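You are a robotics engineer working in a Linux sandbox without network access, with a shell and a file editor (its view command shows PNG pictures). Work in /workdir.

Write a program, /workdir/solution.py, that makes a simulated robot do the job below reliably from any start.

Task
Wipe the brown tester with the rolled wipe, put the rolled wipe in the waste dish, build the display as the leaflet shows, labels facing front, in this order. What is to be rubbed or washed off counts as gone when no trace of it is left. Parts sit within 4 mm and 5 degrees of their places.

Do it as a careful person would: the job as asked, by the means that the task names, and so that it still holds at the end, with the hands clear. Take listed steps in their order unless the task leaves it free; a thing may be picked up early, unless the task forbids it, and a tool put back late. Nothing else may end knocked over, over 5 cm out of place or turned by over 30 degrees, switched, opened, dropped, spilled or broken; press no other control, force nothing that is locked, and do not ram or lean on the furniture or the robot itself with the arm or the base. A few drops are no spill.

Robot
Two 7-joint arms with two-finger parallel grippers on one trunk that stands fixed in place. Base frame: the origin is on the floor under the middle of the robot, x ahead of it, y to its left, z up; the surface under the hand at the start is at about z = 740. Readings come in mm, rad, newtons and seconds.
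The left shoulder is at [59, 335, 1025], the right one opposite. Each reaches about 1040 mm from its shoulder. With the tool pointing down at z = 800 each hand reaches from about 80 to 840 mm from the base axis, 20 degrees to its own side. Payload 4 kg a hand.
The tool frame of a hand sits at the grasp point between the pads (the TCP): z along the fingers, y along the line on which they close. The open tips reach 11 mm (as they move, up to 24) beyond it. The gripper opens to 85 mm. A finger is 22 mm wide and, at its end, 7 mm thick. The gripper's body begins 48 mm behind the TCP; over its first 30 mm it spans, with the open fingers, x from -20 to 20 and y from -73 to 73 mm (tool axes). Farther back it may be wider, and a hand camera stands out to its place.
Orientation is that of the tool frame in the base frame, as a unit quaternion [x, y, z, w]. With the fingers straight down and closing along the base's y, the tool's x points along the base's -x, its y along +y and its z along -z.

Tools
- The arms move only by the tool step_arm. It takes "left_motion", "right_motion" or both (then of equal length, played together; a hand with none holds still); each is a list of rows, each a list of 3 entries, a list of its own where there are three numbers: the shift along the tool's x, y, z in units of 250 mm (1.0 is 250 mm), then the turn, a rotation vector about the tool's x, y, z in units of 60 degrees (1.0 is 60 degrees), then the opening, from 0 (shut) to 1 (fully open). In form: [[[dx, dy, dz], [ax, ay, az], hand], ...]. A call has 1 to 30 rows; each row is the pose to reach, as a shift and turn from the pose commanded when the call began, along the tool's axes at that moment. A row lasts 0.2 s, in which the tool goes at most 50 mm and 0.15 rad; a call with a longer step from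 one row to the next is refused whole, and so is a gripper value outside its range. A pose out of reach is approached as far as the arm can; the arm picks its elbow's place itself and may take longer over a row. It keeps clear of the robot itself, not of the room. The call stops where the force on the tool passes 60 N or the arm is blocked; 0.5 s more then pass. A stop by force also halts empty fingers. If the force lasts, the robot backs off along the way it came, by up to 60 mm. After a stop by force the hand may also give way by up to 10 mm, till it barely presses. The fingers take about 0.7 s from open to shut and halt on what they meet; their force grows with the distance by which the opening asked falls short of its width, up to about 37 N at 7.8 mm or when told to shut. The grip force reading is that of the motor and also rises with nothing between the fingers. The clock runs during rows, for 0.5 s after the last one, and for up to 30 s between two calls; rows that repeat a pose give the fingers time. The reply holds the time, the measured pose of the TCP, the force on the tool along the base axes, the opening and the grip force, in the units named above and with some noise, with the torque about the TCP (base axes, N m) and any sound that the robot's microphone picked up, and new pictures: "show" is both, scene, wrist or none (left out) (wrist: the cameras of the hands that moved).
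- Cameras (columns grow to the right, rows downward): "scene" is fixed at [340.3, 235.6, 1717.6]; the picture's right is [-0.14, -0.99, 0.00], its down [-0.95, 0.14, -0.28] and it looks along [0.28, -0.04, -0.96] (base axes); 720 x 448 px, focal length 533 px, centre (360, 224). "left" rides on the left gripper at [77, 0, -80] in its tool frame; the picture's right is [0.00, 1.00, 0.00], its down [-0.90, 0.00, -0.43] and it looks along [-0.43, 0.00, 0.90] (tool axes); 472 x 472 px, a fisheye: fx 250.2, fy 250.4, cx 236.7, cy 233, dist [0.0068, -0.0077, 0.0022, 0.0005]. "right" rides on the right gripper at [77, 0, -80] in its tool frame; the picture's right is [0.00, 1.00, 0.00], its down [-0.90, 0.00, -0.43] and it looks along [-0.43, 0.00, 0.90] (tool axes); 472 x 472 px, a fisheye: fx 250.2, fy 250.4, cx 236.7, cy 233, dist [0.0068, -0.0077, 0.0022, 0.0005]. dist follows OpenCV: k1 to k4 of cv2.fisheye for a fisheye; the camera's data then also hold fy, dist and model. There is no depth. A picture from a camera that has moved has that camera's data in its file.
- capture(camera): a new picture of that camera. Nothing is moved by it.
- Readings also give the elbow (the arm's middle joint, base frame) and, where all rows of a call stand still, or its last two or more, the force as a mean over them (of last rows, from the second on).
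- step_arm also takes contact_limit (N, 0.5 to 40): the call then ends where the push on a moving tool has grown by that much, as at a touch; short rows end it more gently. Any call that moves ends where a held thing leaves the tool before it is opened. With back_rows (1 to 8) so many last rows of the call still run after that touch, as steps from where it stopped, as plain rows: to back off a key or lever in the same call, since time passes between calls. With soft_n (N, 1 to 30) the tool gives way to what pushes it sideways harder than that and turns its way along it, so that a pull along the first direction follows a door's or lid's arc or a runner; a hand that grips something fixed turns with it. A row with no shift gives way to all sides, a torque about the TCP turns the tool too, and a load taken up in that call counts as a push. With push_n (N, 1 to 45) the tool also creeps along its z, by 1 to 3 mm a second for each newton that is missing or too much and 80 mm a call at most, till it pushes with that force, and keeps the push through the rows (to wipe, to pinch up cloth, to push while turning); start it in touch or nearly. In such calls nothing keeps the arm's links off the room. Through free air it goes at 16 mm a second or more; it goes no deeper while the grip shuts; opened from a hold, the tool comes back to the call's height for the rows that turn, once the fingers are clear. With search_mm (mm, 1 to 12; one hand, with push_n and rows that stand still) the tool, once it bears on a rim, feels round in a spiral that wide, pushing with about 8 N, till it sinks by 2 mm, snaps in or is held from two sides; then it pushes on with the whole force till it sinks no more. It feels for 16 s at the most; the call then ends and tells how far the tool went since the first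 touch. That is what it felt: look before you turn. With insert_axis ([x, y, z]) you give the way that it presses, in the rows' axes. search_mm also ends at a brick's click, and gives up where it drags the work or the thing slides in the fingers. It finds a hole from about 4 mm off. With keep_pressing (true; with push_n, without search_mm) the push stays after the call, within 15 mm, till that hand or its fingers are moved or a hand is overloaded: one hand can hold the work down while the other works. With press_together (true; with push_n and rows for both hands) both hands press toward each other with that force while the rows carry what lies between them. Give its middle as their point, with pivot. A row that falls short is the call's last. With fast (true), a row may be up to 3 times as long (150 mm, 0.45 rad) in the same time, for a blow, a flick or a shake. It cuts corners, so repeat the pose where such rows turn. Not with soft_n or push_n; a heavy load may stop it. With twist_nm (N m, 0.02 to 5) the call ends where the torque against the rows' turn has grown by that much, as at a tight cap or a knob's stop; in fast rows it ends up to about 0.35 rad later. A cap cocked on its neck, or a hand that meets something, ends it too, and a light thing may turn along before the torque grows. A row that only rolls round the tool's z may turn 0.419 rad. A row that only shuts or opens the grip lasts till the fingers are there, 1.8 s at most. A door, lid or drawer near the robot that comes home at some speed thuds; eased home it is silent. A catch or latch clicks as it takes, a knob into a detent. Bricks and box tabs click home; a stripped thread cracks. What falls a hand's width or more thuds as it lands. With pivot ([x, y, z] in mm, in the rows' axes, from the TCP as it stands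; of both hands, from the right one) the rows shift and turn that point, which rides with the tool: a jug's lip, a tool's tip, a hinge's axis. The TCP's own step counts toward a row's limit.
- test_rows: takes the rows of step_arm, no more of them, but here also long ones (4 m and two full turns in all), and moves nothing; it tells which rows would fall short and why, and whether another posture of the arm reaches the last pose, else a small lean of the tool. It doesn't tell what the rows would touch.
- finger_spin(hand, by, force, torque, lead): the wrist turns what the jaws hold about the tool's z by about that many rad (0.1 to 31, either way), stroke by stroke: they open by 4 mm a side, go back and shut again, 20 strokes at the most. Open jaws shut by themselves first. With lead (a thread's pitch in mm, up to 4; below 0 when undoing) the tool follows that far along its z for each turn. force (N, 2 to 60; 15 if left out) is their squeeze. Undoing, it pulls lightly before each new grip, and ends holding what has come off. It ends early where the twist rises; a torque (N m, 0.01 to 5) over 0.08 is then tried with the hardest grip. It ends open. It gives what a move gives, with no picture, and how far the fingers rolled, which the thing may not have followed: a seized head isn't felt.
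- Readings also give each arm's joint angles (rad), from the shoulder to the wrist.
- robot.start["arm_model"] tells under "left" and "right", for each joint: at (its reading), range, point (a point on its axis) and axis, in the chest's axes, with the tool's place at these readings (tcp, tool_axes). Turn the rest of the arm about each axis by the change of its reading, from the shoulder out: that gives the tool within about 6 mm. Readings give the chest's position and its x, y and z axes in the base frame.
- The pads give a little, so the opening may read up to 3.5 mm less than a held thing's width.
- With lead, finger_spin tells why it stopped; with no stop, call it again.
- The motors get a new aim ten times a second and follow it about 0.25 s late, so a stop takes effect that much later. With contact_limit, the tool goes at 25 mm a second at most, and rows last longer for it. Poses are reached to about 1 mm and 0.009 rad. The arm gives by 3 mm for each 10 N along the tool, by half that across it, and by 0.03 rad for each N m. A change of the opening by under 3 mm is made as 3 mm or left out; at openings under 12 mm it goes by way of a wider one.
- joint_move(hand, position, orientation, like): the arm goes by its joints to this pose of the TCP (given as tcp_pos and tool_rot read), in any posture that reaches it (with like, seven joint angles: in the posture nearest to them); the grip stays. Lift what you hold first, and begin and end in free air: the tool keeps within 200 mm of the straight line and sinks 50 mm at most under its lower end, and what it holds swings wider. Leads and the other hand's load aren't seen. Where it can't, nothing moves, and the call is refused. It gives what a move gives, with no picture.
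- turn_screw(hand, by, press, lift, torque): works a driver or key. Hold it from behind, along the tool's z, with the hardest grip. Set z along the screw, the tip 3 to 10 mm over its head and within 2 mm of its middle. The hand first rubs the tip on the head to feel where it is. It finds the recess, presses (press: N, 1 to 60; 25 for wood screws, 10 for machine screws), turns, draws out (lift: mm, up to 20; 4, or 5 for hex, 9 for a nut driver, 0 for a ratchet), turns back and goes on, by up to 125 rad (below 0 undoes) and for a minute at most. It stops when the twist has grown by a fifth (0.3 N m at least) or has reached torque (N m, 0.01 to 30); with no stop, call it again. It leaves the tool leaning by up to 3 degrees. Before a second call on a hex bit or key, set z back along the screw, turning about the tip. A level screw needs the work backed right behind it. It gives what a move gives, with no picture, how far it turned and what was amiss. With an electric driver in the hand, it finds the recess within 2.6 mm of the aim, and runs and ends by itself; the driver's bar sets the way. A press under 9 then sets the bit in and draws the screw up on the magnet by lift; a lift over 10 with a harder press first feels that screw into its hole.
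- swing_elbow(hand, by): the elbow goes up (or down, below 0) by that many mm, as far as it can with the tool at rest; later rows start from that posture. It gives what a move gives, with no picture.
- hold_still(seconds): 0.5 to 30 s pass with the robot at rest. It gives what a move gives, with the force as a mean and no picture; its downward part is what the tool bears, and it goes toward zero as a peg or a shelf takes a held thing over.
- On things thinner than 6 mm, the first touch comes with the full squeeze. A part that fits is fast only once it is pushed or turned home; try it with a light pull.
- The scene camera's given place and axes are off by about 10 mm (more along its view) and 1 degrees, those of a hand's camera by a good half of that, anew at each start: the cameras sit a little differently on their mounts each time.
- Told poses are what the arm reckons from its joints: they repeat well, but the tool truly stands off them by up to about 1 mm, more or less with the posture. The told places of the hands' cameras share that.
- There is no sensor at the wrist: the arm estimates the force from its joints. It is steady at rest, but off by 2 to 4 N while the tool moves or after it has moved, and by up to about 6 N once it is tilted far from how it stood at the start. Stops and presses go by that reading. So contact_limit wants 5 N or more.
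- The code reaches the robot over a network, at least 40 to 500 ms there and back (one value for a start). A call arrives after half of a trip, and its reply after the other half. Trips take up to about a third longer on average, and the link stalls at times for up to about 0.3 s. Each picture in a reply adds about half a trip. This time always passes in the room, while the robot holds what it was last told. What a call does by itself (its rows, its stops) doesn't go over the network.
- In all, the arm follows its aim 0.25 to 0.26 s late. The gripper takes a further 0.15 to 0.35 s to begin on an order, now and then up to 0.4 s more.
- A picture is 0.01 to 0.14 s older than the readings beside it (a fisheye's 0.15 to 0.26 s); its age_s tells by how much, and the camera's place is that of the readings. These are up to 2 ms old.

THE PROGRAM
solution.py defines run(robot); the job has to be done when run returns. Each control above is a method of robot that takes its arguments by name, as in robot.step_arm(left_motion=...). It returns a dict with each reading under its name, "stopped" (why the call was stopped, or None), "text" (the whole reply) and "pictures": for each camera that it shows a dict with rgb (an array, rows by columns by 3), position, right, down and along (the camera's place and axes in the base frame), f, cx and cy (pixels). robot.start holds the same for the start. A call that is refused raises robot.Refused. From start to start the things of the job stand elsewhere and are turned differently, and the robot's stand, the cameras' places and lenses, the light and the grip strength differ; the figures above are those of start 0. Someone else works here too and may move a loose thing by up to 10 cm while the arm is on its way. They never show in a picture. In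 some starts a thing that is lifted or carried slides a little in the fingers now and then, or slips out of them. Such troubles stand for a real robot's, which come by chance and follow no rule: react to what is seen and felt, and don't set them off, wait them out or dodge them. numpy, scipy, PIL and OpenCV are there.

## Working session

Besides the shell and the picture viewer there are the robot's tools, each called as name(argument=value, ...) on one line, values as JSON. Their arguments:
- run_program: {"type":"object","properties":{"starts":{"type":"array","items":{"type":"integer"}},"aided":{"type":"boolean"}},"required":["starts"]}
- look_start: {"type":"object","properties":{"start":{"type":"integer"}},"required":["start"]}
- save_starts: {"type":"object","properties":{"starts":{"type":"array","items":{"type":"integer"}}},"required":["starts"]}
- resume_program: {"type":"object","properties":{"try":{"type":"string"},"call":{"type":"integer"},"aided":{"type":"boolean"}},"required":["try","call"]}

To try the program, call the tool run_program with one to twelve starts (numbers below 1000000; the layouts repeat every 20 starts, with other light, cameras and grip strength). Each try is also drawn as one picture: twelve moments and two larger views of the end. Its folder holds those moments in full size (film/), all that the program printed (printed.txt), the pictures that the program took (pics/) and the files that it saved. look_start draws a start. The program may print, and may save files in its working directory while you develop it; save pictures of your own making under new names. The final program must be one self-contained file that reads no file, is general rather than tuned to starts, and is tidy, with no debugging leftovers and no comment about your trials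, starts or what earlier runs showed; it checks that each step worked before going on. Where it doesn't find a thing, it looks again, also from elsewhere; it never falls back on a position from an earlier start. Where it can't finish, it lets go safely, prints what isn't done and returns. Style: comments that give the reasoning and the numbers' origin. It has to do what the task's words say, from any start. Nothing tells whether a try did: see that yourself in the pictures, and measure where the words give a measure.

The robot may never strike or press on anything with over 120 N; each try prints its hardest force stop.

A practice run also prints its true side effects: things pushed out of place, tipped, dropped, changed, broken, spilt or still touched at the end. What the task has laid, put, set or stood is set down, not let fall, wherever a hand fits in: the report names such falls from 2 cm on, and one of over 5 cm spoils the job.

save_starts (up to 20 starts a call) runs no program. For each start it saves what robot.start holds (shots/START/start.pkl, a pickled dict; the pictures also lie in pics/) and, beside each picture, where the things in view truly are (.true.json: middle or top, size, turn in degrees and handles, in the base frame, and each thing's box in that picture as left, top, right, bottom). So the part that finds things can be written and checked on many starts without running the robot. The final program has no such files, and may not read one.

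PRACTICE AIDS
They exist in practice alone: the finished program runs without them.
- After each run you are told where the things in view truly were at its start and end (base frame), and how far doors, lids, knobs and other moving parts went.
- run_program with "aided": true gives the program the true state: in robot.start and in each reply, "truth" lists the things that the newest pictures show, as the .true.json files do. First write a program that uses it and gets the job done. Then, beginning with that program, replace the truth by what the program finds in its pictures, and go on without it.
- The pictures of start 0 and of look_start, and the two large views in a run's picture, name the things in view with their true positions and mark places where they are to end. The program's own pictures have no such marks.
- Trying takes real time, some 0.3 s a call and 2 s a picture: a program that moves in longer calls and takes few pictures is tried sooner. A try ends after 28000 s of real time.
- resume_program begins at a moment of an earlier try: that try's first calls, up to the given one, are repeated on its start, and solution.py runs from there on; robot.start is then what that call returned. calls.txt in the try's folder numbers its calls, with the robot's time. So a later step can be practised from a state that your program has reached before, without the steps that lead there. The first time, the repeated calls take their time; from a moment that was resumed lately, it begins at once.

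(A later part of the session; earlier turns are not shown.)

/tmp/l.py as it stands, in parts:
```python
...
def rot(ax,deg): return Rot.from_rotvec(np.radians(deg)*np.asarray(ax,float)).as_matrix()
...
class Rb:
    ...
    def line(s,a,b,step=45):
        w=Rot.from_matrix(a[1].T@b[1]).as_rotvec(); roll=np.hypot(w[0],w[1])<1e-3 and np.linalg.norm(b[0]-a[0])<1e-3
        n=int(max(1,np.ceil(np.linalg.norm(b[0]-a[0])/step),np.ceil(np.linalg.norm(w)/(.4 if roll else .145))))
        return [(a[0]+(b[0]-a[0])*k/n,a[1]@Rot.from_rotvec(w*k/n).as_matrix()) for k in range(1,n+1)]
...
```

run_program(starts=[0,20,40,60])

```text
start 0: the program ran to its end; ended at 140 s after 64 calls; force stops 0; side effects: display grey on the floor; picture: runs/011_start0/film.png
truly, at the start (base frame, mm): rolled wipe middle [497.0, -156.0, 757.0], its own corners [[496.0, -103.0, 764.0], [491.0, -123.0, 762.0], [506.0, -126.0, 749.0], [508.0, -101.0, 752.0]], 11% lying open; brown tester middle [528.0, -33.0, 801.0], turned 179.0 degrees; display dish top [591.0, 452.0, 752.0], turned -66.0 degrees; side cheek middle [696.0, 582.0, 810.0], turned -66.0 degrees; side cheek middle [689.0, 480.0, 810.0], turned -66.0 degrees; header card middle [757.0, 559.0, 805.0], turned -66.0 degrees; front rail middle [628.0, 502.0, 764.0], turned -66.0 degrees; pink tester middle [681.0, -176.0, 816.0], turned 52.0 degrees; teal tester middle [688.0, -17.0, 816.0], turned -78.0 degrees; orange tester middle [668.0, -102.0, 816.0], turned -85.0 degrees; grey tester middle [572.0, -178.0, 801.0], turned 122.0 degrees; brown tester's flip lid middle [528.0, -32.0, 858.0], turned to -0.0 degrees (shut 0.0, open 150.0); grey tester's flip lid middle [573.0, -177.0, 858.0], turned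 to -0.0 degrees (shut 0.0, open 150.0); orange tester's flip lid middle [667.0, -102.0, 887.0], turned to -0.0 degrees (shut 0.0, open 150.0); display base middle [625.0, 170.0, 763.0], turned -90.0 degrees; pink tester's flip lid middle [682.0, -177.0, 887.0], turned to -0.0 degrees (shut 0.0, open 150.0)
truly, at the end (base frame, mm): rolled wipe middle [593.0, 442.0, 759.0], its own corners [[567.0, 487.0, 764.0], [570.0, 467.0, 758.0], [593.0, 477.0, 755.0], [583.0, 495.0, 767.0]], 14% lying open; brown tester middle [527.0, -32.0, 801.0], turned 180.0 degrees; display dish top [591.0, 452.0, 752.0], turned -66.0 degrees; side cheek middle [696.0, 582.0, 810.0], turned -66.0 degrees; side cheek middle [689.0, 480.0, 810.0], turned -66.0 degrees; header card middle [757.0, 559.0, 805.0], turned -66.0 degrees; front rail middle [628.0, 502.0, 764.0], turned -66.0 degrees; pink tester middle [681.0, -176.0, 816.0], turned 52.0 degrees; teal tester middle [688.0, -17.0, 816.0], turned -78.0 degrees; orange tester middle [668.0, -102.0, 816.0], turned -85.0 degrees; grey tester middle [237.0, -186.0, 18.0], turned 74.0 degrees; brown tester's flip lid middle [527.0, -32.0, 858.0], turned to -0.0 degrees (shut 0.0, open 150.0); orange tester's flip lid middle [667.0, -102.0, 887.0], turned to -0.0 degrees (shut 0.0, open 150.0); teal tester's flip lid middle [687.0, -17.0, 887.0], turned to -0.0 degrees (shut 0.0, open 150.0); parts board middle [593.0, -103.0, 744.0], turned -90.0 degrees; pink tester's flip lid middle [682.0, -177.0, 887.0], turned to -0.0 degrees (shut 0.0, open 150.0)
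truly, parts that move: brown tester's flip lid turns from 0 (shut) to 150 (open) degrees: -0 at the start, -0 to -0 on the way, -0 at the end; grey tester's flip lid turns from 0 (shut) to 150 (open) degrees: -0 at the start, -0 to -0 on the way, -0 at the end; orange tester's flip lid turns from 0 (shut) to 150 (open) degrees: -0 at the start, -0 to -0 on the way, -0 at the end; pink tester's flip lid turns from 0 (shut) to 150 (open) degrees: -0 at the start, -0 to -0 on the way, -0 at the end; teal tester's flip lid turns from 0 (shut) to 150 (open) degrees: -0 at the start, -0 to -0 on the way, -0 at the end
54.8
wipe 2.5
t 15.600000000000001 [0.485, 0.695, -0.007, 1.927, -1.696, 0.545, 2.367] [-0.82, 0.81, -0.789, 2.066, -0.96, 0.436, 1.185]
0 F [3.0, -0.8, 1.5] [-0.8, -2.2, -1.8] [-0.5  0.4  0.5] 2.5 54.8
3 F [2.0, -0.6, -1.3] [-0.2, -2.4, -0.5] [-0.9 -0.3  0.6] 2.5 54.8
2 F [3.5, -0.9, 1.0] [-0.3, -0.2, -2.1] [-0.5  0.6  0.3] 2.5 54.8
1 F [4.0, -0.7, -0.4] [-0.9, -1.5, -1.5] [-0.3  0.1 -0.1] 2.5 54.8
cloth time 59.800000000000004
split [550. 173. 935.]
split [610. 103. 885.]

start 20: the program ran to its end; ended at 145 s after 65 calls; force stops 0; side effects: none; picture: runs/011_start20/film.png
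truly, at the start (base frame, mm): rolled wipe middle [497.0, -156.0, 757.0], its own corners [[495.0, -104.0, 764.0], [491.0, -124.0, 762.0], [506.0, -127.0, 749.0], [508.0, -101.0, 752.0]], 11% lying open; brown tester middle [528.0, -33.0, 801.0], turned 179.0 degrees; display dish top [591.0, 452.0, 752.0], turned -66.0 degrees; side cheek middle [696.0, 581.0, 810.0], turned -66.0 degrees; side cheek middle [689.0, 480.0, 810.0], turned -66.0 degrees; header card middle [757.0, 559.0, 805.0], turned -66.0 degrees; front rail middle [628.0, 502.0, 764.0], turned -66.0 degrees; pink tester middle [681.0, -176.0, 816.0], turned 52.0 degrees; teal tester middle [688.0, -17.0, 816.0], turned -78.0 degrees; orange tester middle [668.0, -103.0, 816.0], turned -85.0 degrees; grey tester middle [572.0, -178.0, 801.0], turned 122.0 degrees; brown tester's flip lid middle [528.0, -33.0, 858.0], turned to -0.0 degrees (shut 0.0, open 150.0); grey tester's flip lid middle [572.0, -178.0, 858.0], turned to -0.0 degrees (shut 0.0, open 150.0); orange tester's flip lid middle [667.0, -103.0, 887.0], turned to -0.0 degrees (shut 0.0, open 150.0); pink tester's flip lid middle [682.0, -177.0, 887.0], turned to -0.0 degrees (shut 0.0, open 150.0); teal tester's flip lid middle [687.0, -18.0, 887.0], turned to -0.0 degrees (shut 0.0, open 150.0)
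truly, at the end (base frame, mm): rolled wipe middle [596.0, 443.0, 762.0], its own corners [[576.0, 491.0, 771.0], [581.0, 472.0, 767.0], [594.0, 475.0, 753.0], [590.0, 499.0, 756.0]], 12% lying open; brown tester middle [528.0, -34.0, 801.0], turned -180.0 degrees; display dish top [590.0, 452.0, 752.0], turned -66.0 degrees; side cheek middle [696.0, 581.0, 810.0], turned -66.0 degrees; side cheek middle [689.0, 480.0, 810.0], turned -66.0 degrees; header card middle [757.0, 559.0, 805.0], turned -66.0 degrees; front rail middle [628.0, 502.0, 764.0], turned -66.0 degrees; pink tester middle [681.0, -176.0, 816.0], turned 52.0 degrees; teal tester middle [688.0, -17.0, 816.0], turned -78.0 degrees; orange tester middle [668.0, -103.0, 816.0], turned -85.0 degrees; grey tester middle [551.0, -262.0, 761.0], turned 138.0 degrees; brown tester's flip lid middle [528.0, -33.0, 858.0], turned to -0.0 degrees (shut 0.0, open 150.0); orange tester's flip lid middle [667.0, -103.0, 887.0], turned to -0.0 degrees (shut 0.0, open 150.0); teal tester's flip lid middle [687.0, -18.0, 887.0], turned to -0.0 degrees (shut 0.0, open 150.0); parts board middle [593.0, -103.0, 744.0], turned -90.0 degrees; pink tester's flip lid middle [682.0, -177.0, 887.0], turned to -0.0 degrees (shut 0.0, open 150.0)
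truly, parts that move: brown tester's flip lid turns from 0 (shut) to 150 (open) degrees: -0 at the start, -0 to -0 on the way, -0 at the end; grey tester's flip lid turns from 0 (shut) to 150 (open) degrees: -0 at the start, -0 to -0 on the way, -0 at the end; orange tester's flip lid turns from 0 (shut) to 150 (open) degrees: -0 at the start, -0 to -0 on the way, -0 at the end; pink tester's flip lid turns from 0 (shut) to 150 (open) degrees: -0 at the start, -0 to -0 on the way, -0 at the end; teal tester's flip lid turns from 0 (shut) to 150 (open) degrees: -0 at the start, -0 to -0 on the way, -0 at the end
54.8
wipe 3.6
t 14.5 [0.485, 0.695, -0.005, 1.927, -1.7, 0.548, 2.375] [-0.826, 0.815, -0.801, 2.066, -0.948, 0.426, 1.171]
0 F [0.1, 0.3, -0.9] [-1.5, -1.1, 0.5] [-0.   0.5  0.3] 3.6 54.8
3 F [-1.9, -1.8, -0.3] [-3.0, -0.2, -3.0] [-0.1  0.1 -0.3] 3.6 54.8
2 F [-1.5, -2.2, -0.2] [-0.9, 0.3, -0.2] [ 0.2 -0.1  0.9] 3.6 54.8
1 F [-1.5, -1.9, -1.7] [-1.6, -0.1, 0.6] [-0.4 -0.2  0.4] 3.6 54.4
cloth time 60.3
split [550. 172. 936.]
split [609. 103. 886.]

start 40: the program ran to its end; ended at 115 s after 64 calls; force stops 0; side effects: none; picture: runs/011_start40/film.png
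truly, at the start (base frame, mm): rolled wipe middle [497.0, -156.0, 757.0], its own corners [[495.0, -104.0, 764.0], [491.0, -124.0, 762.0], [506.0, -127.0, 749.0], [508.0, -101.0, 752.0]], 11% lying open; brown tester middle [528.0, -33.0, 801.0], turned 179.0 degrees; display dish top [591.0, 452.0, 752.0], turned -66.0 degrees; side cheek middle [696.0, 581.0, 810.0], turned -66.0 degrees; side cheek middle [689.0, 480.0, 810.0], turned -66.0 degrees; header card middle [757.0, 559.0, 805.0], turned -66.0 degrees; front rail middle [628.0, 502.0, 764.0], turned -66.0 degrees; pink tester middle [681.0, -176.0, 816.0], turned 52.0 degrees; teal tester middle [688.0, -17.0, 816.0], turned -78.0 degrees; orange tester middle [668.0, -103.0, 816.0], turned -85.0 degrees; grey tester middle [572.0, -178.0, 801.0], turned 122.0 degrees; brown tester's flip lid middle [528.0, -33.0, 858.0], turned to -0.0 degrees (shut 0.0, open 150.0); grey tester's flip lid middle [572.0, -178.0, 858.0], turned to -0.0 degrees (shut 0.0, open 150.0); waste dish middle [591.0, 452.0, 762.0], turned -66.0 degrees; display base middle [625.0, 170.0, 763.0], turned -90.0 degrees; orange tester's flip lid middle [667.0, -103.0, 887.0], turned to -0.0 degrees (shut 0.0, open 150.0)
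truly, at the end (base frame, mm): rolled wipe middle [596.0, 442.0, 763.0], its own corners [[575.0, 490.0, 771.0], [580.0, 471.0, 769.0], [585.0, 472.0, 752.0], [580.0, 495.0, 754.0]], 10% lying open; brown tester middle [529.0, -33.0, 801.0], turned 179.0 degrees; display dish top [591.0, 452.0, 752.0], turned -66.0 degrees; side cheek middle [696.0, 581.0, 810.0], turned -66.0 degrees; side cheek middle [689.0, 480.0, 810.0], turned -66.0 degrees; header card middle [757.0, 559.0, 805.0], turned -66.0 degrees; front rail middle [628.0, 502.0, 764.0], turned -66.0 degrees; pink tester middle [681.0, -176.0, 816.0], turned 52.0 degrees; teal tester middle [688.0, -17.0, 816.0], turned -78.0 degrees; orange tester middle [668.0, -103.0, 816.0], turned -85.0 degrees; grey tester middle [517.0, -252.0, 762.0], turned 155.0 degrees; brown tester's flip lid middle [529.0, -33.0, 858.0], turned to -0.0 degrees (shut 0.0, open 150.0); orange tester's flip lid middle [667.0, -103.0, 887.0], turned to -0.0 degrees (shut 0.0, open 150.0); teal tester's flip lid middle [687.0, -18.0, 887.0], turned to -0.0 degrees (shut 0.0, open 150.0); parts board middle [593.0, -103.0, 744.0], turned -90.0 degrees; pink tester's flip lid middle [682.0, -177.0, 887.0], turned to -0.0 degrees (shut 0.0, open 150.0)
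truly, parts that move: brown tester's flip lid turns from 0 (shut) to 150 (open) degrees: -0 at the start, -0 to -0 on the way, -0 at the end; grey tester's flip lid turns from 0 (shut) to 150 (open) degrees: -0 at the start, -0 to -0 on the way, -0 at the end; orange tester's flip lid turns from 0 (shut) to 150 (open) degrees: -0 at the start, -0 to -0 on the way, -0 at the end; pink tester's flip lid turns from 0 (shut) to 150 (open) degrees: -0 at the start, -0 to -0 on the way, -0 at the end; teal tester's flip lid turns from 0 (shut) to 150 (open) degrees: -0 at the start, -0 to -0 on the way, -0 at the end
54.2
wipe 3.8
t 13.800000000000004 [0.483, 0.693, -0.01, 1.927, -1.695, 0.541, 2.365] [-0.822, 0.813, -0.792, 2.068, -0.962, 0.435, 1.194]
0 F [0.8, 0.4, 1.6] [-1.8, -2.2, 0.5] [-0.6  1.3  0.1] 3.5 54.2
3 F [0.4, 1.7, 1.4] [-0.9, -1.6, 0.0] [-0.2  0.5  0.1] 3.5 54.2
2 F [-0.7, -0.7, 0.2] [-1.2, -0.6, -0.1] [-0.1 -0.2  0.5] 3.5 54.2
1 F [-0.6, -0.8, 0.2] [-1.1, -1.5, 0.6] [-0.4  0.1 -0.3] 3.5 54.2
cloth time 44.800000000000004
split [551. 173. 935.]
split [610. 104. 884.]

start 60: the program ran to its end; ended at 135 s after 64 calls; force stops 0; side effects: none; picture: runs/011_start60/film.png
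truly, at the start (base frame, mm): rolled wipe middle [497.0, -156.0, 757.0], its own corners [[496.0, -103.0, 764.0], [491.0, -123.0, 762.0], [506.0, -126.0, 749.0], [508.0, -101.0, 752.0]], 11% lying open; brown tester middle [528.0, -33.0, 801.0], turned 179.0 degrees; display dish top [591.0, 452.0, 752.0], turned -66.0 degrees; side cheek middle [696.0, 582.0, 810.0], turned -66.0 degrees; side cheek middle [689.0, 480.0, 810.0], turned -66.0 degrees; header card middle [757.0, 559.0, 805.0], turned -66.0 degrees; front rail middle [628.0, 502.0, 764.0], turned -66.0 degrees; pink tester middle [681.0, -176.0, 816.0], turned 52.0 degrees; teal tester middle [688.0, -17.0, 816.0], turned -78.0 degrees; orange tester middle [668.0, -102.0, 816.0], turned -85.0 degrees; grey tester middle [572.0, -178.0, 801.0], turned 122.0 degrees
truly, at the end (base frame, mm): rolled wipe middle [597.0, 443.0, 763.0], its own corners [[577.0, 490.0, 772.0], [581.0, 471.0, 769.0], [580.0, 470.0, 752.0], [582.0, 497.0, 754.0]], 11% lying open; brown tester middle [527.0, -30.0, 801.0], turned -179.0 degrees; display dish top [590.0, 452.0, 752.0], turned -66.0 degrees; side cheek middle [696.0, 582.0, 810.0], turned -66.0 degrees; side cheek middle [689.0, 480.0, 810.0], turned -66.0 degrees; header card middle [756.0, 559.0, 805.0], turned -66.0 degrees; front rail middle [628.0, 502.0, 764.0], turned -66.0 degrees; pink tester middle [681.0, -176.0, 816.0], turned 52.0 degrees; teal tester middle [688.0, -17.0, 816.0], turned -78.0 degrees; orange tester middle [668.0, -102.0, 816.0], turned -85.0 degrees; grey tester middle [521.0, -247.0, 762.0], turned 151.0 degrees; brown tester's flip lid middle [527.0, -29.0, 858.0], turned to -0.0 degrees (shut 0.0, open 150.0); orange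 tester's flip lid middle [667.0, -102.0, 887.0], turned to -0.0 degrees (shut 0.0, open 150.0); teal tester's flip lid middle [687.0, -17.0, 887.0], turned to -0.0 degrees (shut 0.0, open 150.0); parts board middle [593.0, -103.0, 744.0], turned -90.0 degrees; pink tester's flip lid middle [682.0, -177.0, 887.0], turned to -0.0 degrees (shut 0.0, open 150.0)
truly, parts that move: brown tester's flip lid turns from 0 (shut) to 150 (open) degrees: -0 at the start, -0 to -0 on the way, -0 at the end; orange tester's flip lid turns from 0 (shut) to 150 (open) degrees: -0 at the start, -0 to -0 on the way, -0 at the end; teal tester's flip lid turns from 0 (shut) to 150 (open) degrees: -0 at the start, -0 to -0 on the way, -0 at the end; grey tester's flip lid turns from 0 (shut) to 150 (open) degrees: -0 at the start, -0 to -0 on the way, -0 at the end; pink tester's flip lid turns from 0 (shut) to 150 (open) degrees: -0 at the start, -0 to -0 on the way, -0 at the end
54.7
wipe 4.0
t 13.600000000000001 [0.482, 0.668, -0.01, 1.922, -1.644, 0.539, 2.307] [-0.819, 0.778, -0.784, 2.059, -0.951, 0.471, 1.157]
0 F [3.6, 0.7, 1.0] [-2.0, -0.7, -1.6] [-0.3  0.2  0.5] 3.6 54.7
3 F [3.7, 1.7, 1.2] [-2.5, -1.5, -2.3] [-0.3 -0.  -0.2] 3.6 54.7
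2 F [2.5, 1.2, 1.4] [-3.4, -1.9, -3.3] [0.1 0.1 0. ] 3.6 54.7
1 F [2.5, 0.0, -0.4] [-2.5, -2.0, -2.3] [-0.6 -0.2  0.3] 3.6 54.7
cloth time 52.50000000000001
split [548. 174. 935.]
split [608. 106. 887.]
```

```bash
cd /workdir; ls runs/011_start0/pics runs/011_start0/; cat mos.py; for s in 0 20 40 60; do python mos.py v/w$s.png 5 0.7 $(ls runs/011_start$s/pics/*.png | grep -v 000_); done
```

```text
runs/011_start0/:
calls.txt
film
film.png
pics
pics.pkl
printed.txt
solution.py

runs/011_start0/pics:
000_left.json
000_left.png
000_right.json
000_right.png
000_scene.json
000_scene.png
018_left.json
018_left.png
024_left.json
024_left.png
029_left.json
029_left.png
034_left.json
034_left.png
039_left.json
039_left.png
045_left.json
045_left.png
052_left.json
052_left.png
055_left.json
055_left.png
057_left.json
057_left.png
059_left.json
059_left.png
062_left.json
062_left.png
064_left.json
064_left.png
066_left.json
066_left.png
069_left.json
069_left.png
082_right.json
082_right.png
import sys,cv2,glob,numpy as np
# mos.py out cols scale files...   (hand pictures are turned upright)
def mos(ims,cols,out,scale=1):
    h=max(i.shape[0] for i in ims); w=max(i.shape[1] for i in ims)
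    ims=[cv2.copyMakeBorder(i,0,h-i.shape[0],0,w-i.shape[1],0) for i in ims]
    while len(ims)%cols: ims.append(np.zeros_like(ims[0]))
    M=np.vstack([np.hstack(ims[i:i+cols]) for i in range(0,len(ims),cols)])
    if scale!=1: M=cv2.resize(M,None,fx=scale,fy=scale,interpolation=cv2.INTER_CUBIC if scale>1 else cv2.INTER_AREA)
    cv2.imwrite(out,M)
if __name__=='__main__':
    ims=[]
    for f in sys.argv[4:]:
        im=cv2.imread(f)
        if im.shape[0]==472: im=im[::-1,::-1].copy()
        cv2.putText(im,f.split('/')[-1][:-4],(2,14),0,.5,(0,255,255),1); ims.append(im)
    mos(ims,int(sys.argv[2]),sys.argv[1],float(sys.argv[3]))
```

View /workdir/runs/011_start20/film.png

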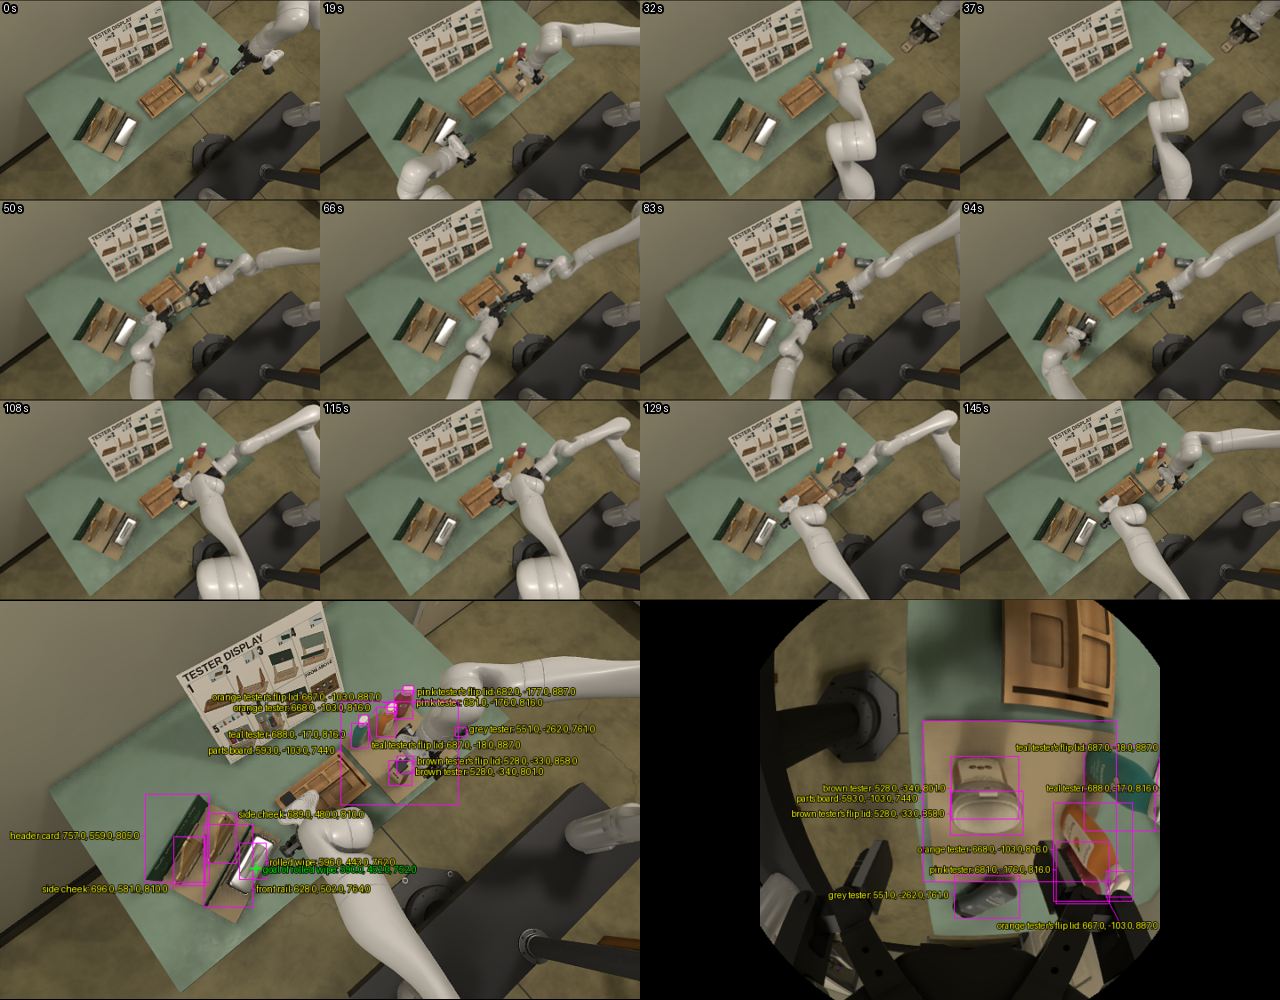

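View /workdir/v/w20.png

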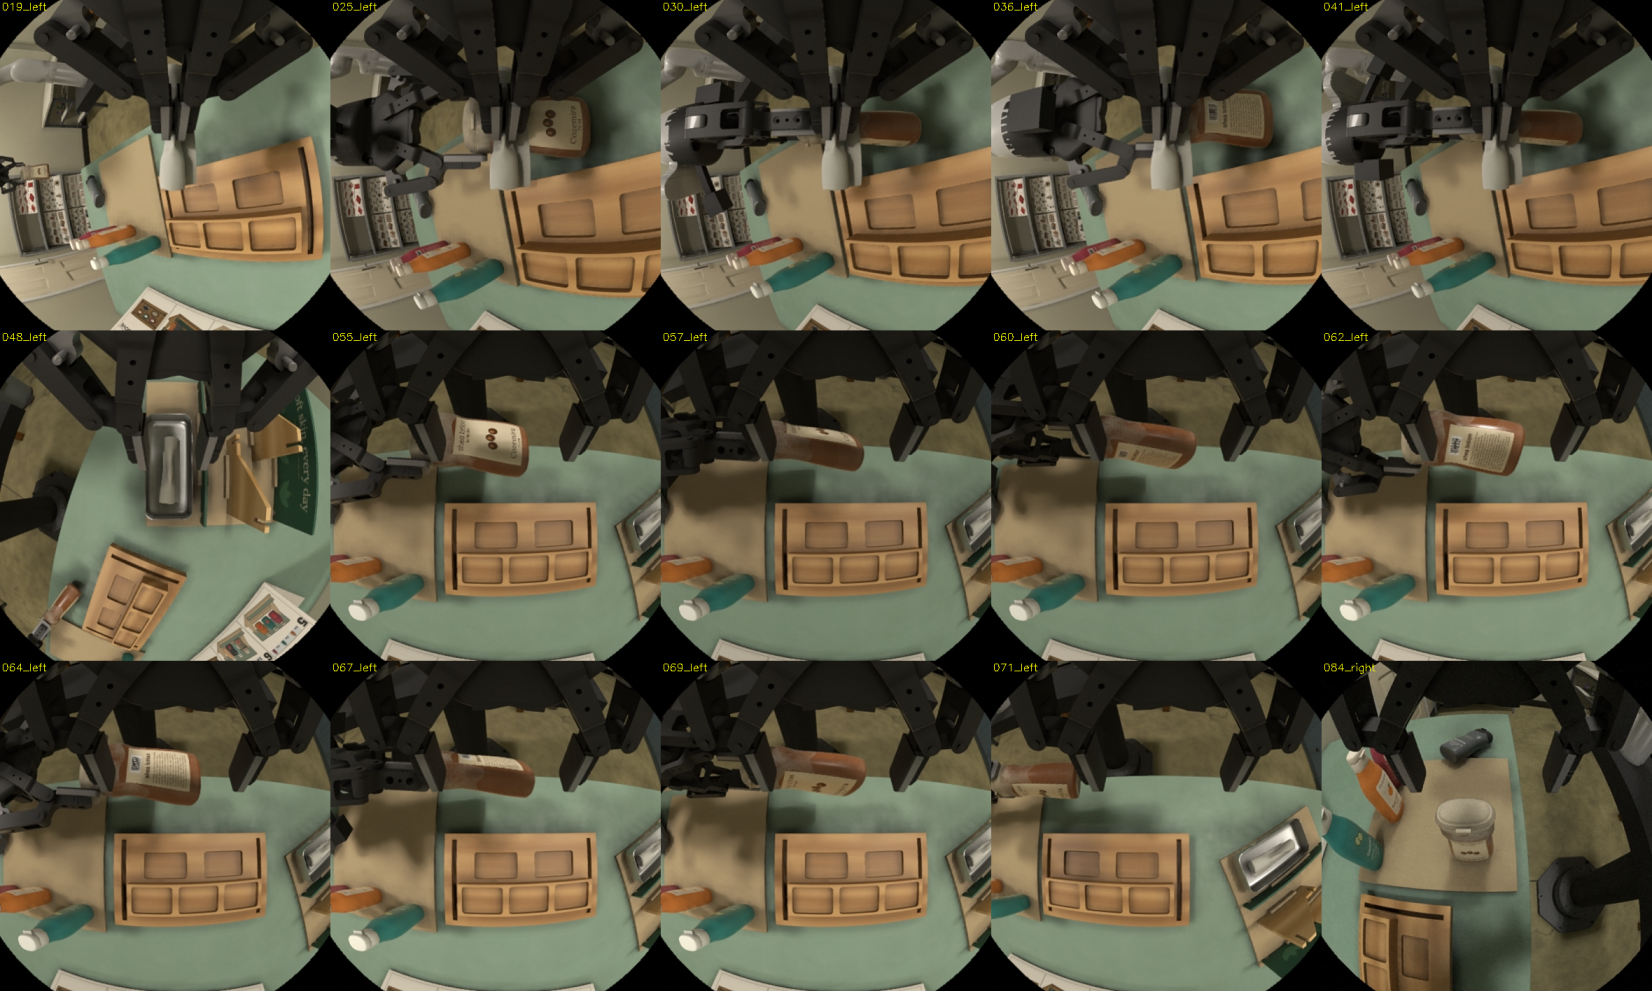

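```bash
cd /workdir && cat > /tmp/c.py <<'E'
import sys,pickle,cv2,numpy as np
sys.path.insert(0,'/workdir'); from mos import mos
ims=[]
for s in [0,20,40,60]:
    P=pickle.load(open(f'runs/011_start{s}/pics.pkl','rb'))
    for p in P[6:13]:
        im=p['rgb'][::-1,::-1,::-1][100:220,130:300].copy()
        im=np.clip((im/255.)**0.7*255*1.1,0,255).astype(np.uint8)
        ims.append(np.rot90(im,-1).copy())
mos(ims,7,'v/c.png',2.0)
E
python /tmp/c.py
```

```text
(no output)
```

View /workdir/v/c.png

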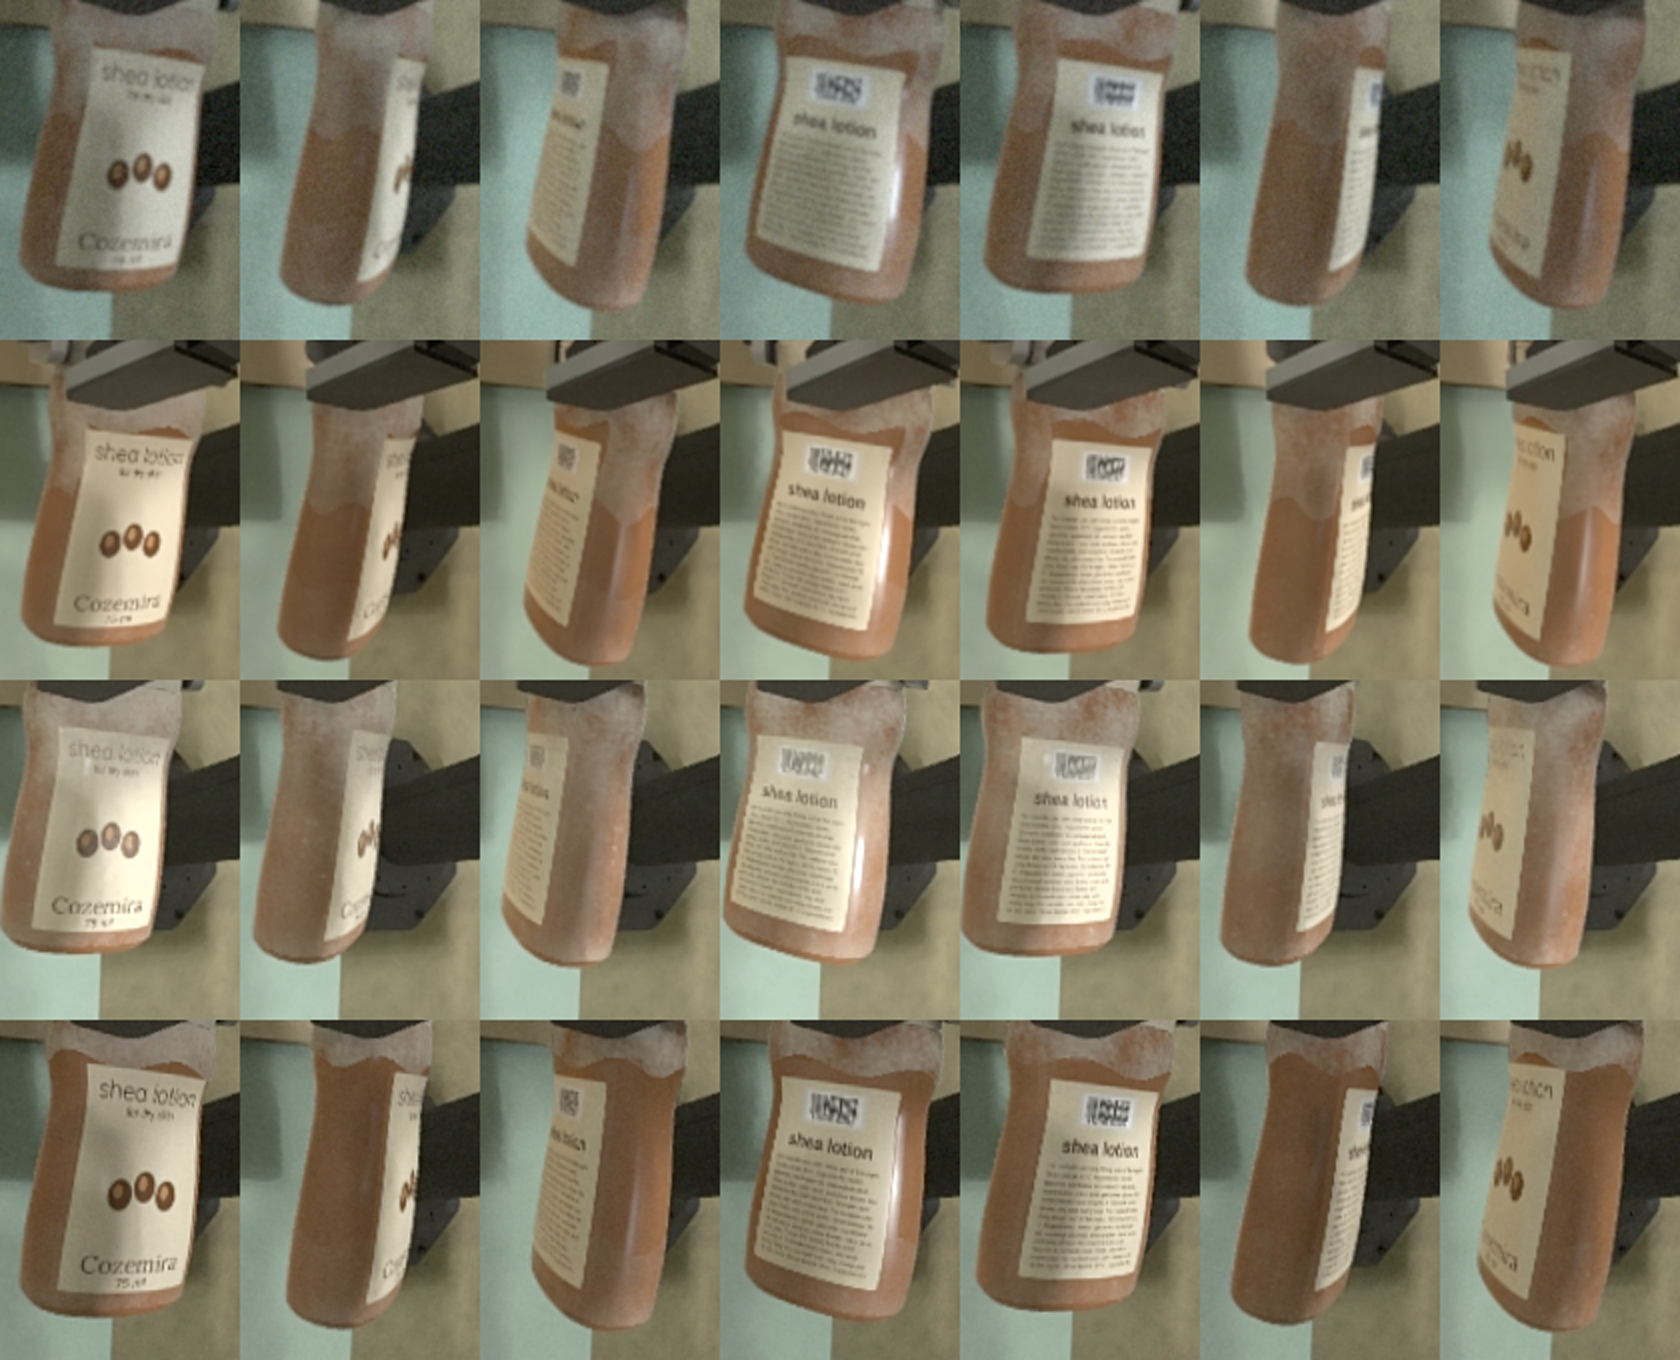

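```bash
cd /workdir && cat > /tmp/c.py <<'E'
import sys,pickle,cv2,numpy as np
sys.path.insert(0,'/workdir'); from mos import mos
ims=[]
for s in [0,20,40,60]:
    P=pickle.load(open(f'runs/011_start{s}/pics.pkl','rb'))
    for p,(r,c) in [(P[-1],(170,140)),(P[1],(110,150)),(P[3],(110,150)),(P[-2],(100,0))]:
        im=p['rgb'][::-1,::-1,::-1][r:r+130,c:c+130].copy()
        im=np.clip((im/255.)**0.8*255*1.1,0,255).astype(np.uint8)
        ims.append(im)
mos(ims,4,'v/c.png',2.6)
E
python /tmp/c.py; ls runs/ runs/011_start60/film
```

```text
runs/:
002_start5
003_start0
004_start0
005_start0
006_start0
007_start0
008_start0
010_start0
010_start20
010_start40
010_start60
011_start0
011_start20
011_start40
011_start60

runs/011_start60/film:
00_0s.png
01_23s.png
02_28s.png
03_42s.png
04_58s.png
05_67s.png
06_83s.png
07_89s.png
08_103s.png
09_115s.png
10_123s.png
11_135s.png
```

View /workdir/v/c.png

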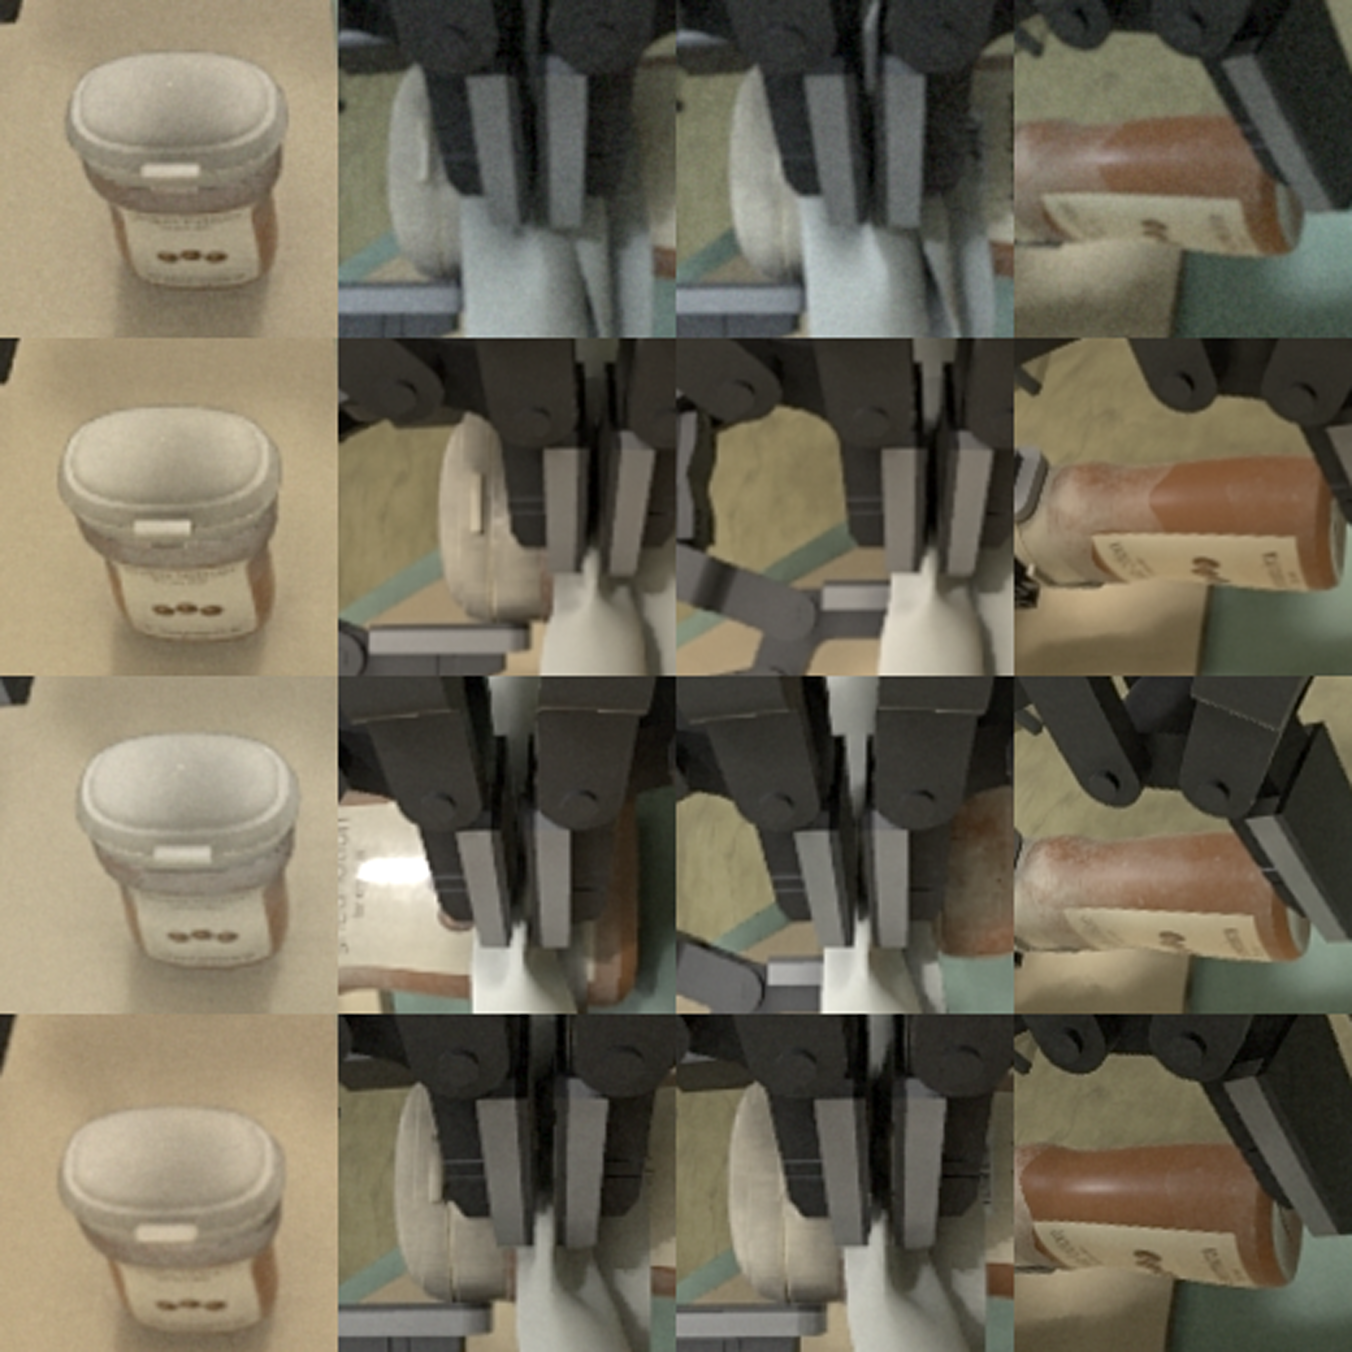

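```bash
cd /workdir && ls runs/011_start0/film runs/011_start40/film; head -14 runs/011_start0/calls.txt | cut -c1-150; python mos.py v/c.png 3 0.7 runs/011_start0/film/0[123]* runs/011_start60/film/0[123]*; cat runs/011_start0/pics/052_left.json; cat tr.py; python - <<'E'
import pickle
P=pickle.load(open('/workdir/runs/011_start0/pics.pkl','rb'))
print({k:(v if k!='rgb' else v.shape) for k,v in P[6].items()})
E
```

```text
runs/011_start0/film:
00_0s.png
01_15s.png
02_23s.png
03_34s.png
04_49s.png
05_68s.png
06_78s.png
07_90s.png
08_104s.png
09_118s.png
10_127s.png
11_140s.png

runs/011_start40/film:
00_0s.png
01_14s.png
02_22s.png
03_39s.png
04_49s.png
05_56s.png
06_68s.png
07_73s.png
08_87s.png
09_99s.png
10_105s.png
11_115s.png
1 3.2 s joint_move
2 9.2 s joint_move
3 11.3 s step_arm
4 13.6 s step_arm
5 15.3 s step_arm
6 19.1 s joint_move
7 23.1 s joint_move
8 25.0 s step_arm
9 26.9 s step_arm
10 28.9 s step_arm
11 31.3 s step_arm
12 34.5 s step_arm
13 34.9 s capture
14 42.5 s joint_move
{"position": [588.8, 129.6, 1017.0], "right": [0.0033, -1.0, 0.0016], "down": [-0.9834, -0.0029, 0.1816], "along": [-0.1816, -0.0021, -0.9834], "f": 250.2, "cx": 236.7, "cy": 233.0, "fy": 250.4, "dist": [0.0068, -0.0077, 0.0022, 0.0005], "model": "fisheye", "age_s": 0.21}import json,pickle,numpy as np
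def truth(i):
    T={}
    for c in ['scene','left','right']:
        for t in json.load(open(f'shots/{i}/pics/000_{c}.true.json'))['things']:
            p=t.get('centre',t.get('top'))
            T[(t['name'],tuple(p))]=t
    return list(T.values())
if __name__=='__main__':
  for i in range(20):
    s=pickle.load(open(f'shots/{i}/start.pkl','rb'))
    print('==',i,s['left_tcp_pos'],s['right_tcp_pos'],s['chest position'],s['pictures']['scene']['position'],s['pictures']['scene']['f'],s['pictures']['left']['f'])
    o=[]
    for t in sorted(truth(i),key=lambda t:t['name']):
        if 'lid' in t['name']: continue
        p=t.get('centre',t.get('top'))
        o.append('%s %s %s'%(t['name'].replace(' tester','').replace('display ',''),','.join('%d'%v for v in p),'y%d'%t['yaw'] if 'yaw' in t else ''))
    print('; '.join(o))
{'position': array([ 588.8,  129.6, 1017. ]), 'right': array([ 0.0033, -1.    ,  0.0016]), 'down': array([-0.9834, -0.0029,  0.1816]), 'along': array([-0.1816, -0.0021, -0.9834]), 'f': 250.2, 'cx': 236.7, 'cy': 233.0, 'fy': 250.4, 'dist': array([ 0.0068, -0.0077,  0.0022,  0.0005]), 'model': 'fisheye', 'age_s': 0.21, 'rgb': (472, 472, 3), 'tag': '', 'cam': 'left', 'tcp': (array([535. , 129.8, 920.6]), array([[ 0.96616359,  0.00172375,  0.25792431],
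       [ 0.00224428, -0.999996  , -0.00172375],
       [ 0.2579203 ,  0.00224428, -0.96616359]]))}
```

View /workdir/v/c.png

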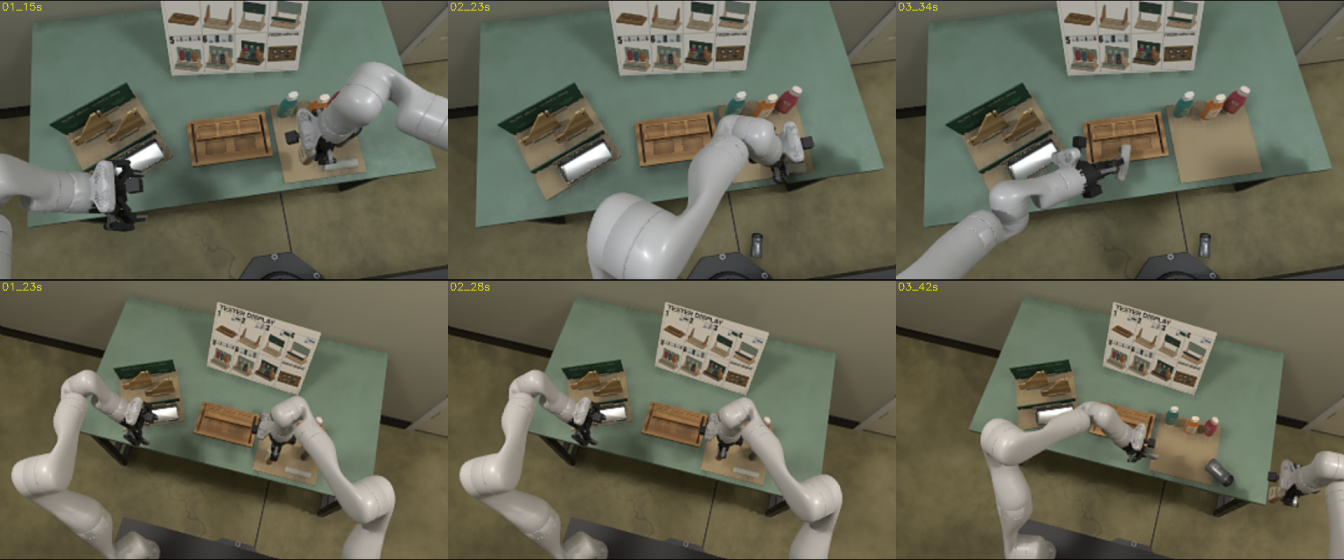

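```bash
cd /workdir && cat > geo.py <<'E'
import numpy as np,cv2,pickle
from scipy.spatial.transform import Rotation as Rot
def axes(p): return np.array([p['right'],p['down'],p['along']],float)
def project(p,P):
    c=(np.asarray(P,float)-p['position'])@axes(p).T
    if p.get('model')=='fisheye':
        r=np.hypot(c[...,0],c[...,1])+1e-9; t=np.arctan2(r,c[...,2]); k=p['dist']; t2=t*t
        s=t*(1+t2*(k[0]+t2*(k[1]+t2*(k[2]+t2*k[3]))))/r
    else: s=1/c[...,2]
    return np.stack([p['cx']+p['f']*s*c[...,0],p['cy']+p.get('fy',p['f'])*s*c[...,1]],-1)
def rectify(p,o,u,v,ur,vr,res=4):
    a=np.arange(ur[0],ur[1],1/res); b=np.arange(vr[1],vr[0],-1/res)
    P=np.asarray(o,float)+a[None,:,None]*np.asarray(u,float)+b[:,None,None]*np.asarray(v,float)
    m=project(p,P).astype(np.float32)
    return cv2.remap(np.ascontiguousarray(p['rgb'][...,::-1]),m[...,0],m[...,1],cv2.INTER_CUBIC)
def grid(im,ur,vr,res,st=10):
    im=im.copy(); o=im.copy()
    for a in range(int(np.ceil(ur[0]/st))*st,int(ur[1]),st):
        x=int((a-ur[0])*res); cv2.line(o,(x,0),(x,im.shape[0]),(0,255,255) if a%50==0 else (255,255,255),1)
    for a in range(int(np.ceil(vr[0]/st))*st,int(vr[1]),st):
        y=int((vr[1]-a)*res); cv2.line(o,(0,y),(im.shape[1],y),(0,255,255) if a%50==0 else (255,255,255),1)
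    im=cv2.addWeighted(im,.75,o,.25,0)
    for a in range(int(np.ceil(ur[0]/st))*st,int(ur[1]),st*2): cv2.putText(im,str(a),(int((a-ur[0])*res)-8,12),0,.35,(0,255,255),1)
    for a in range(int(np.ceil(vr[0]/st))*st,int(vr[1]),st): cv2.putText(im,str(a),(0,int((vr[1]-a)*res)+4),0,.35,(0,255,255),1)
    return im
def gam(im,g=.7,k=1.1): return np.clip((im/255.)**g*255*k,0,255).astype(np.uint8)
E
cat > /tmp/c.py <<'E'
import sys; sys.path.insert(0,'/workdir')
from geo import *; from mos import mos
exec(open('/tmp/l.py').read())
a2=rot(X,70)@Z; C=np.array([510,100,870.]); foot=C-a2*58
ims=[]
for s,ks in [(20,[6,8,9,10,11]),(60,[6,8,9,10,11])]:
    P=pickle.load(open(f'runs/011_start{s}/pics.pkl','rb'))
    for k in ks:
        p=P[k]; u=np.cross(a2,p['position']-foot); u/=np.linalg.norm(u)
        ims.append(grid(gam(rectify(p,foot,u,a2,(-42,42),(-15,125),4)),(-42,42),(-15,125),4))
mos(ims,5,'v/c.png')
E
python /tmp/c.py
```

```text
(no output)
```

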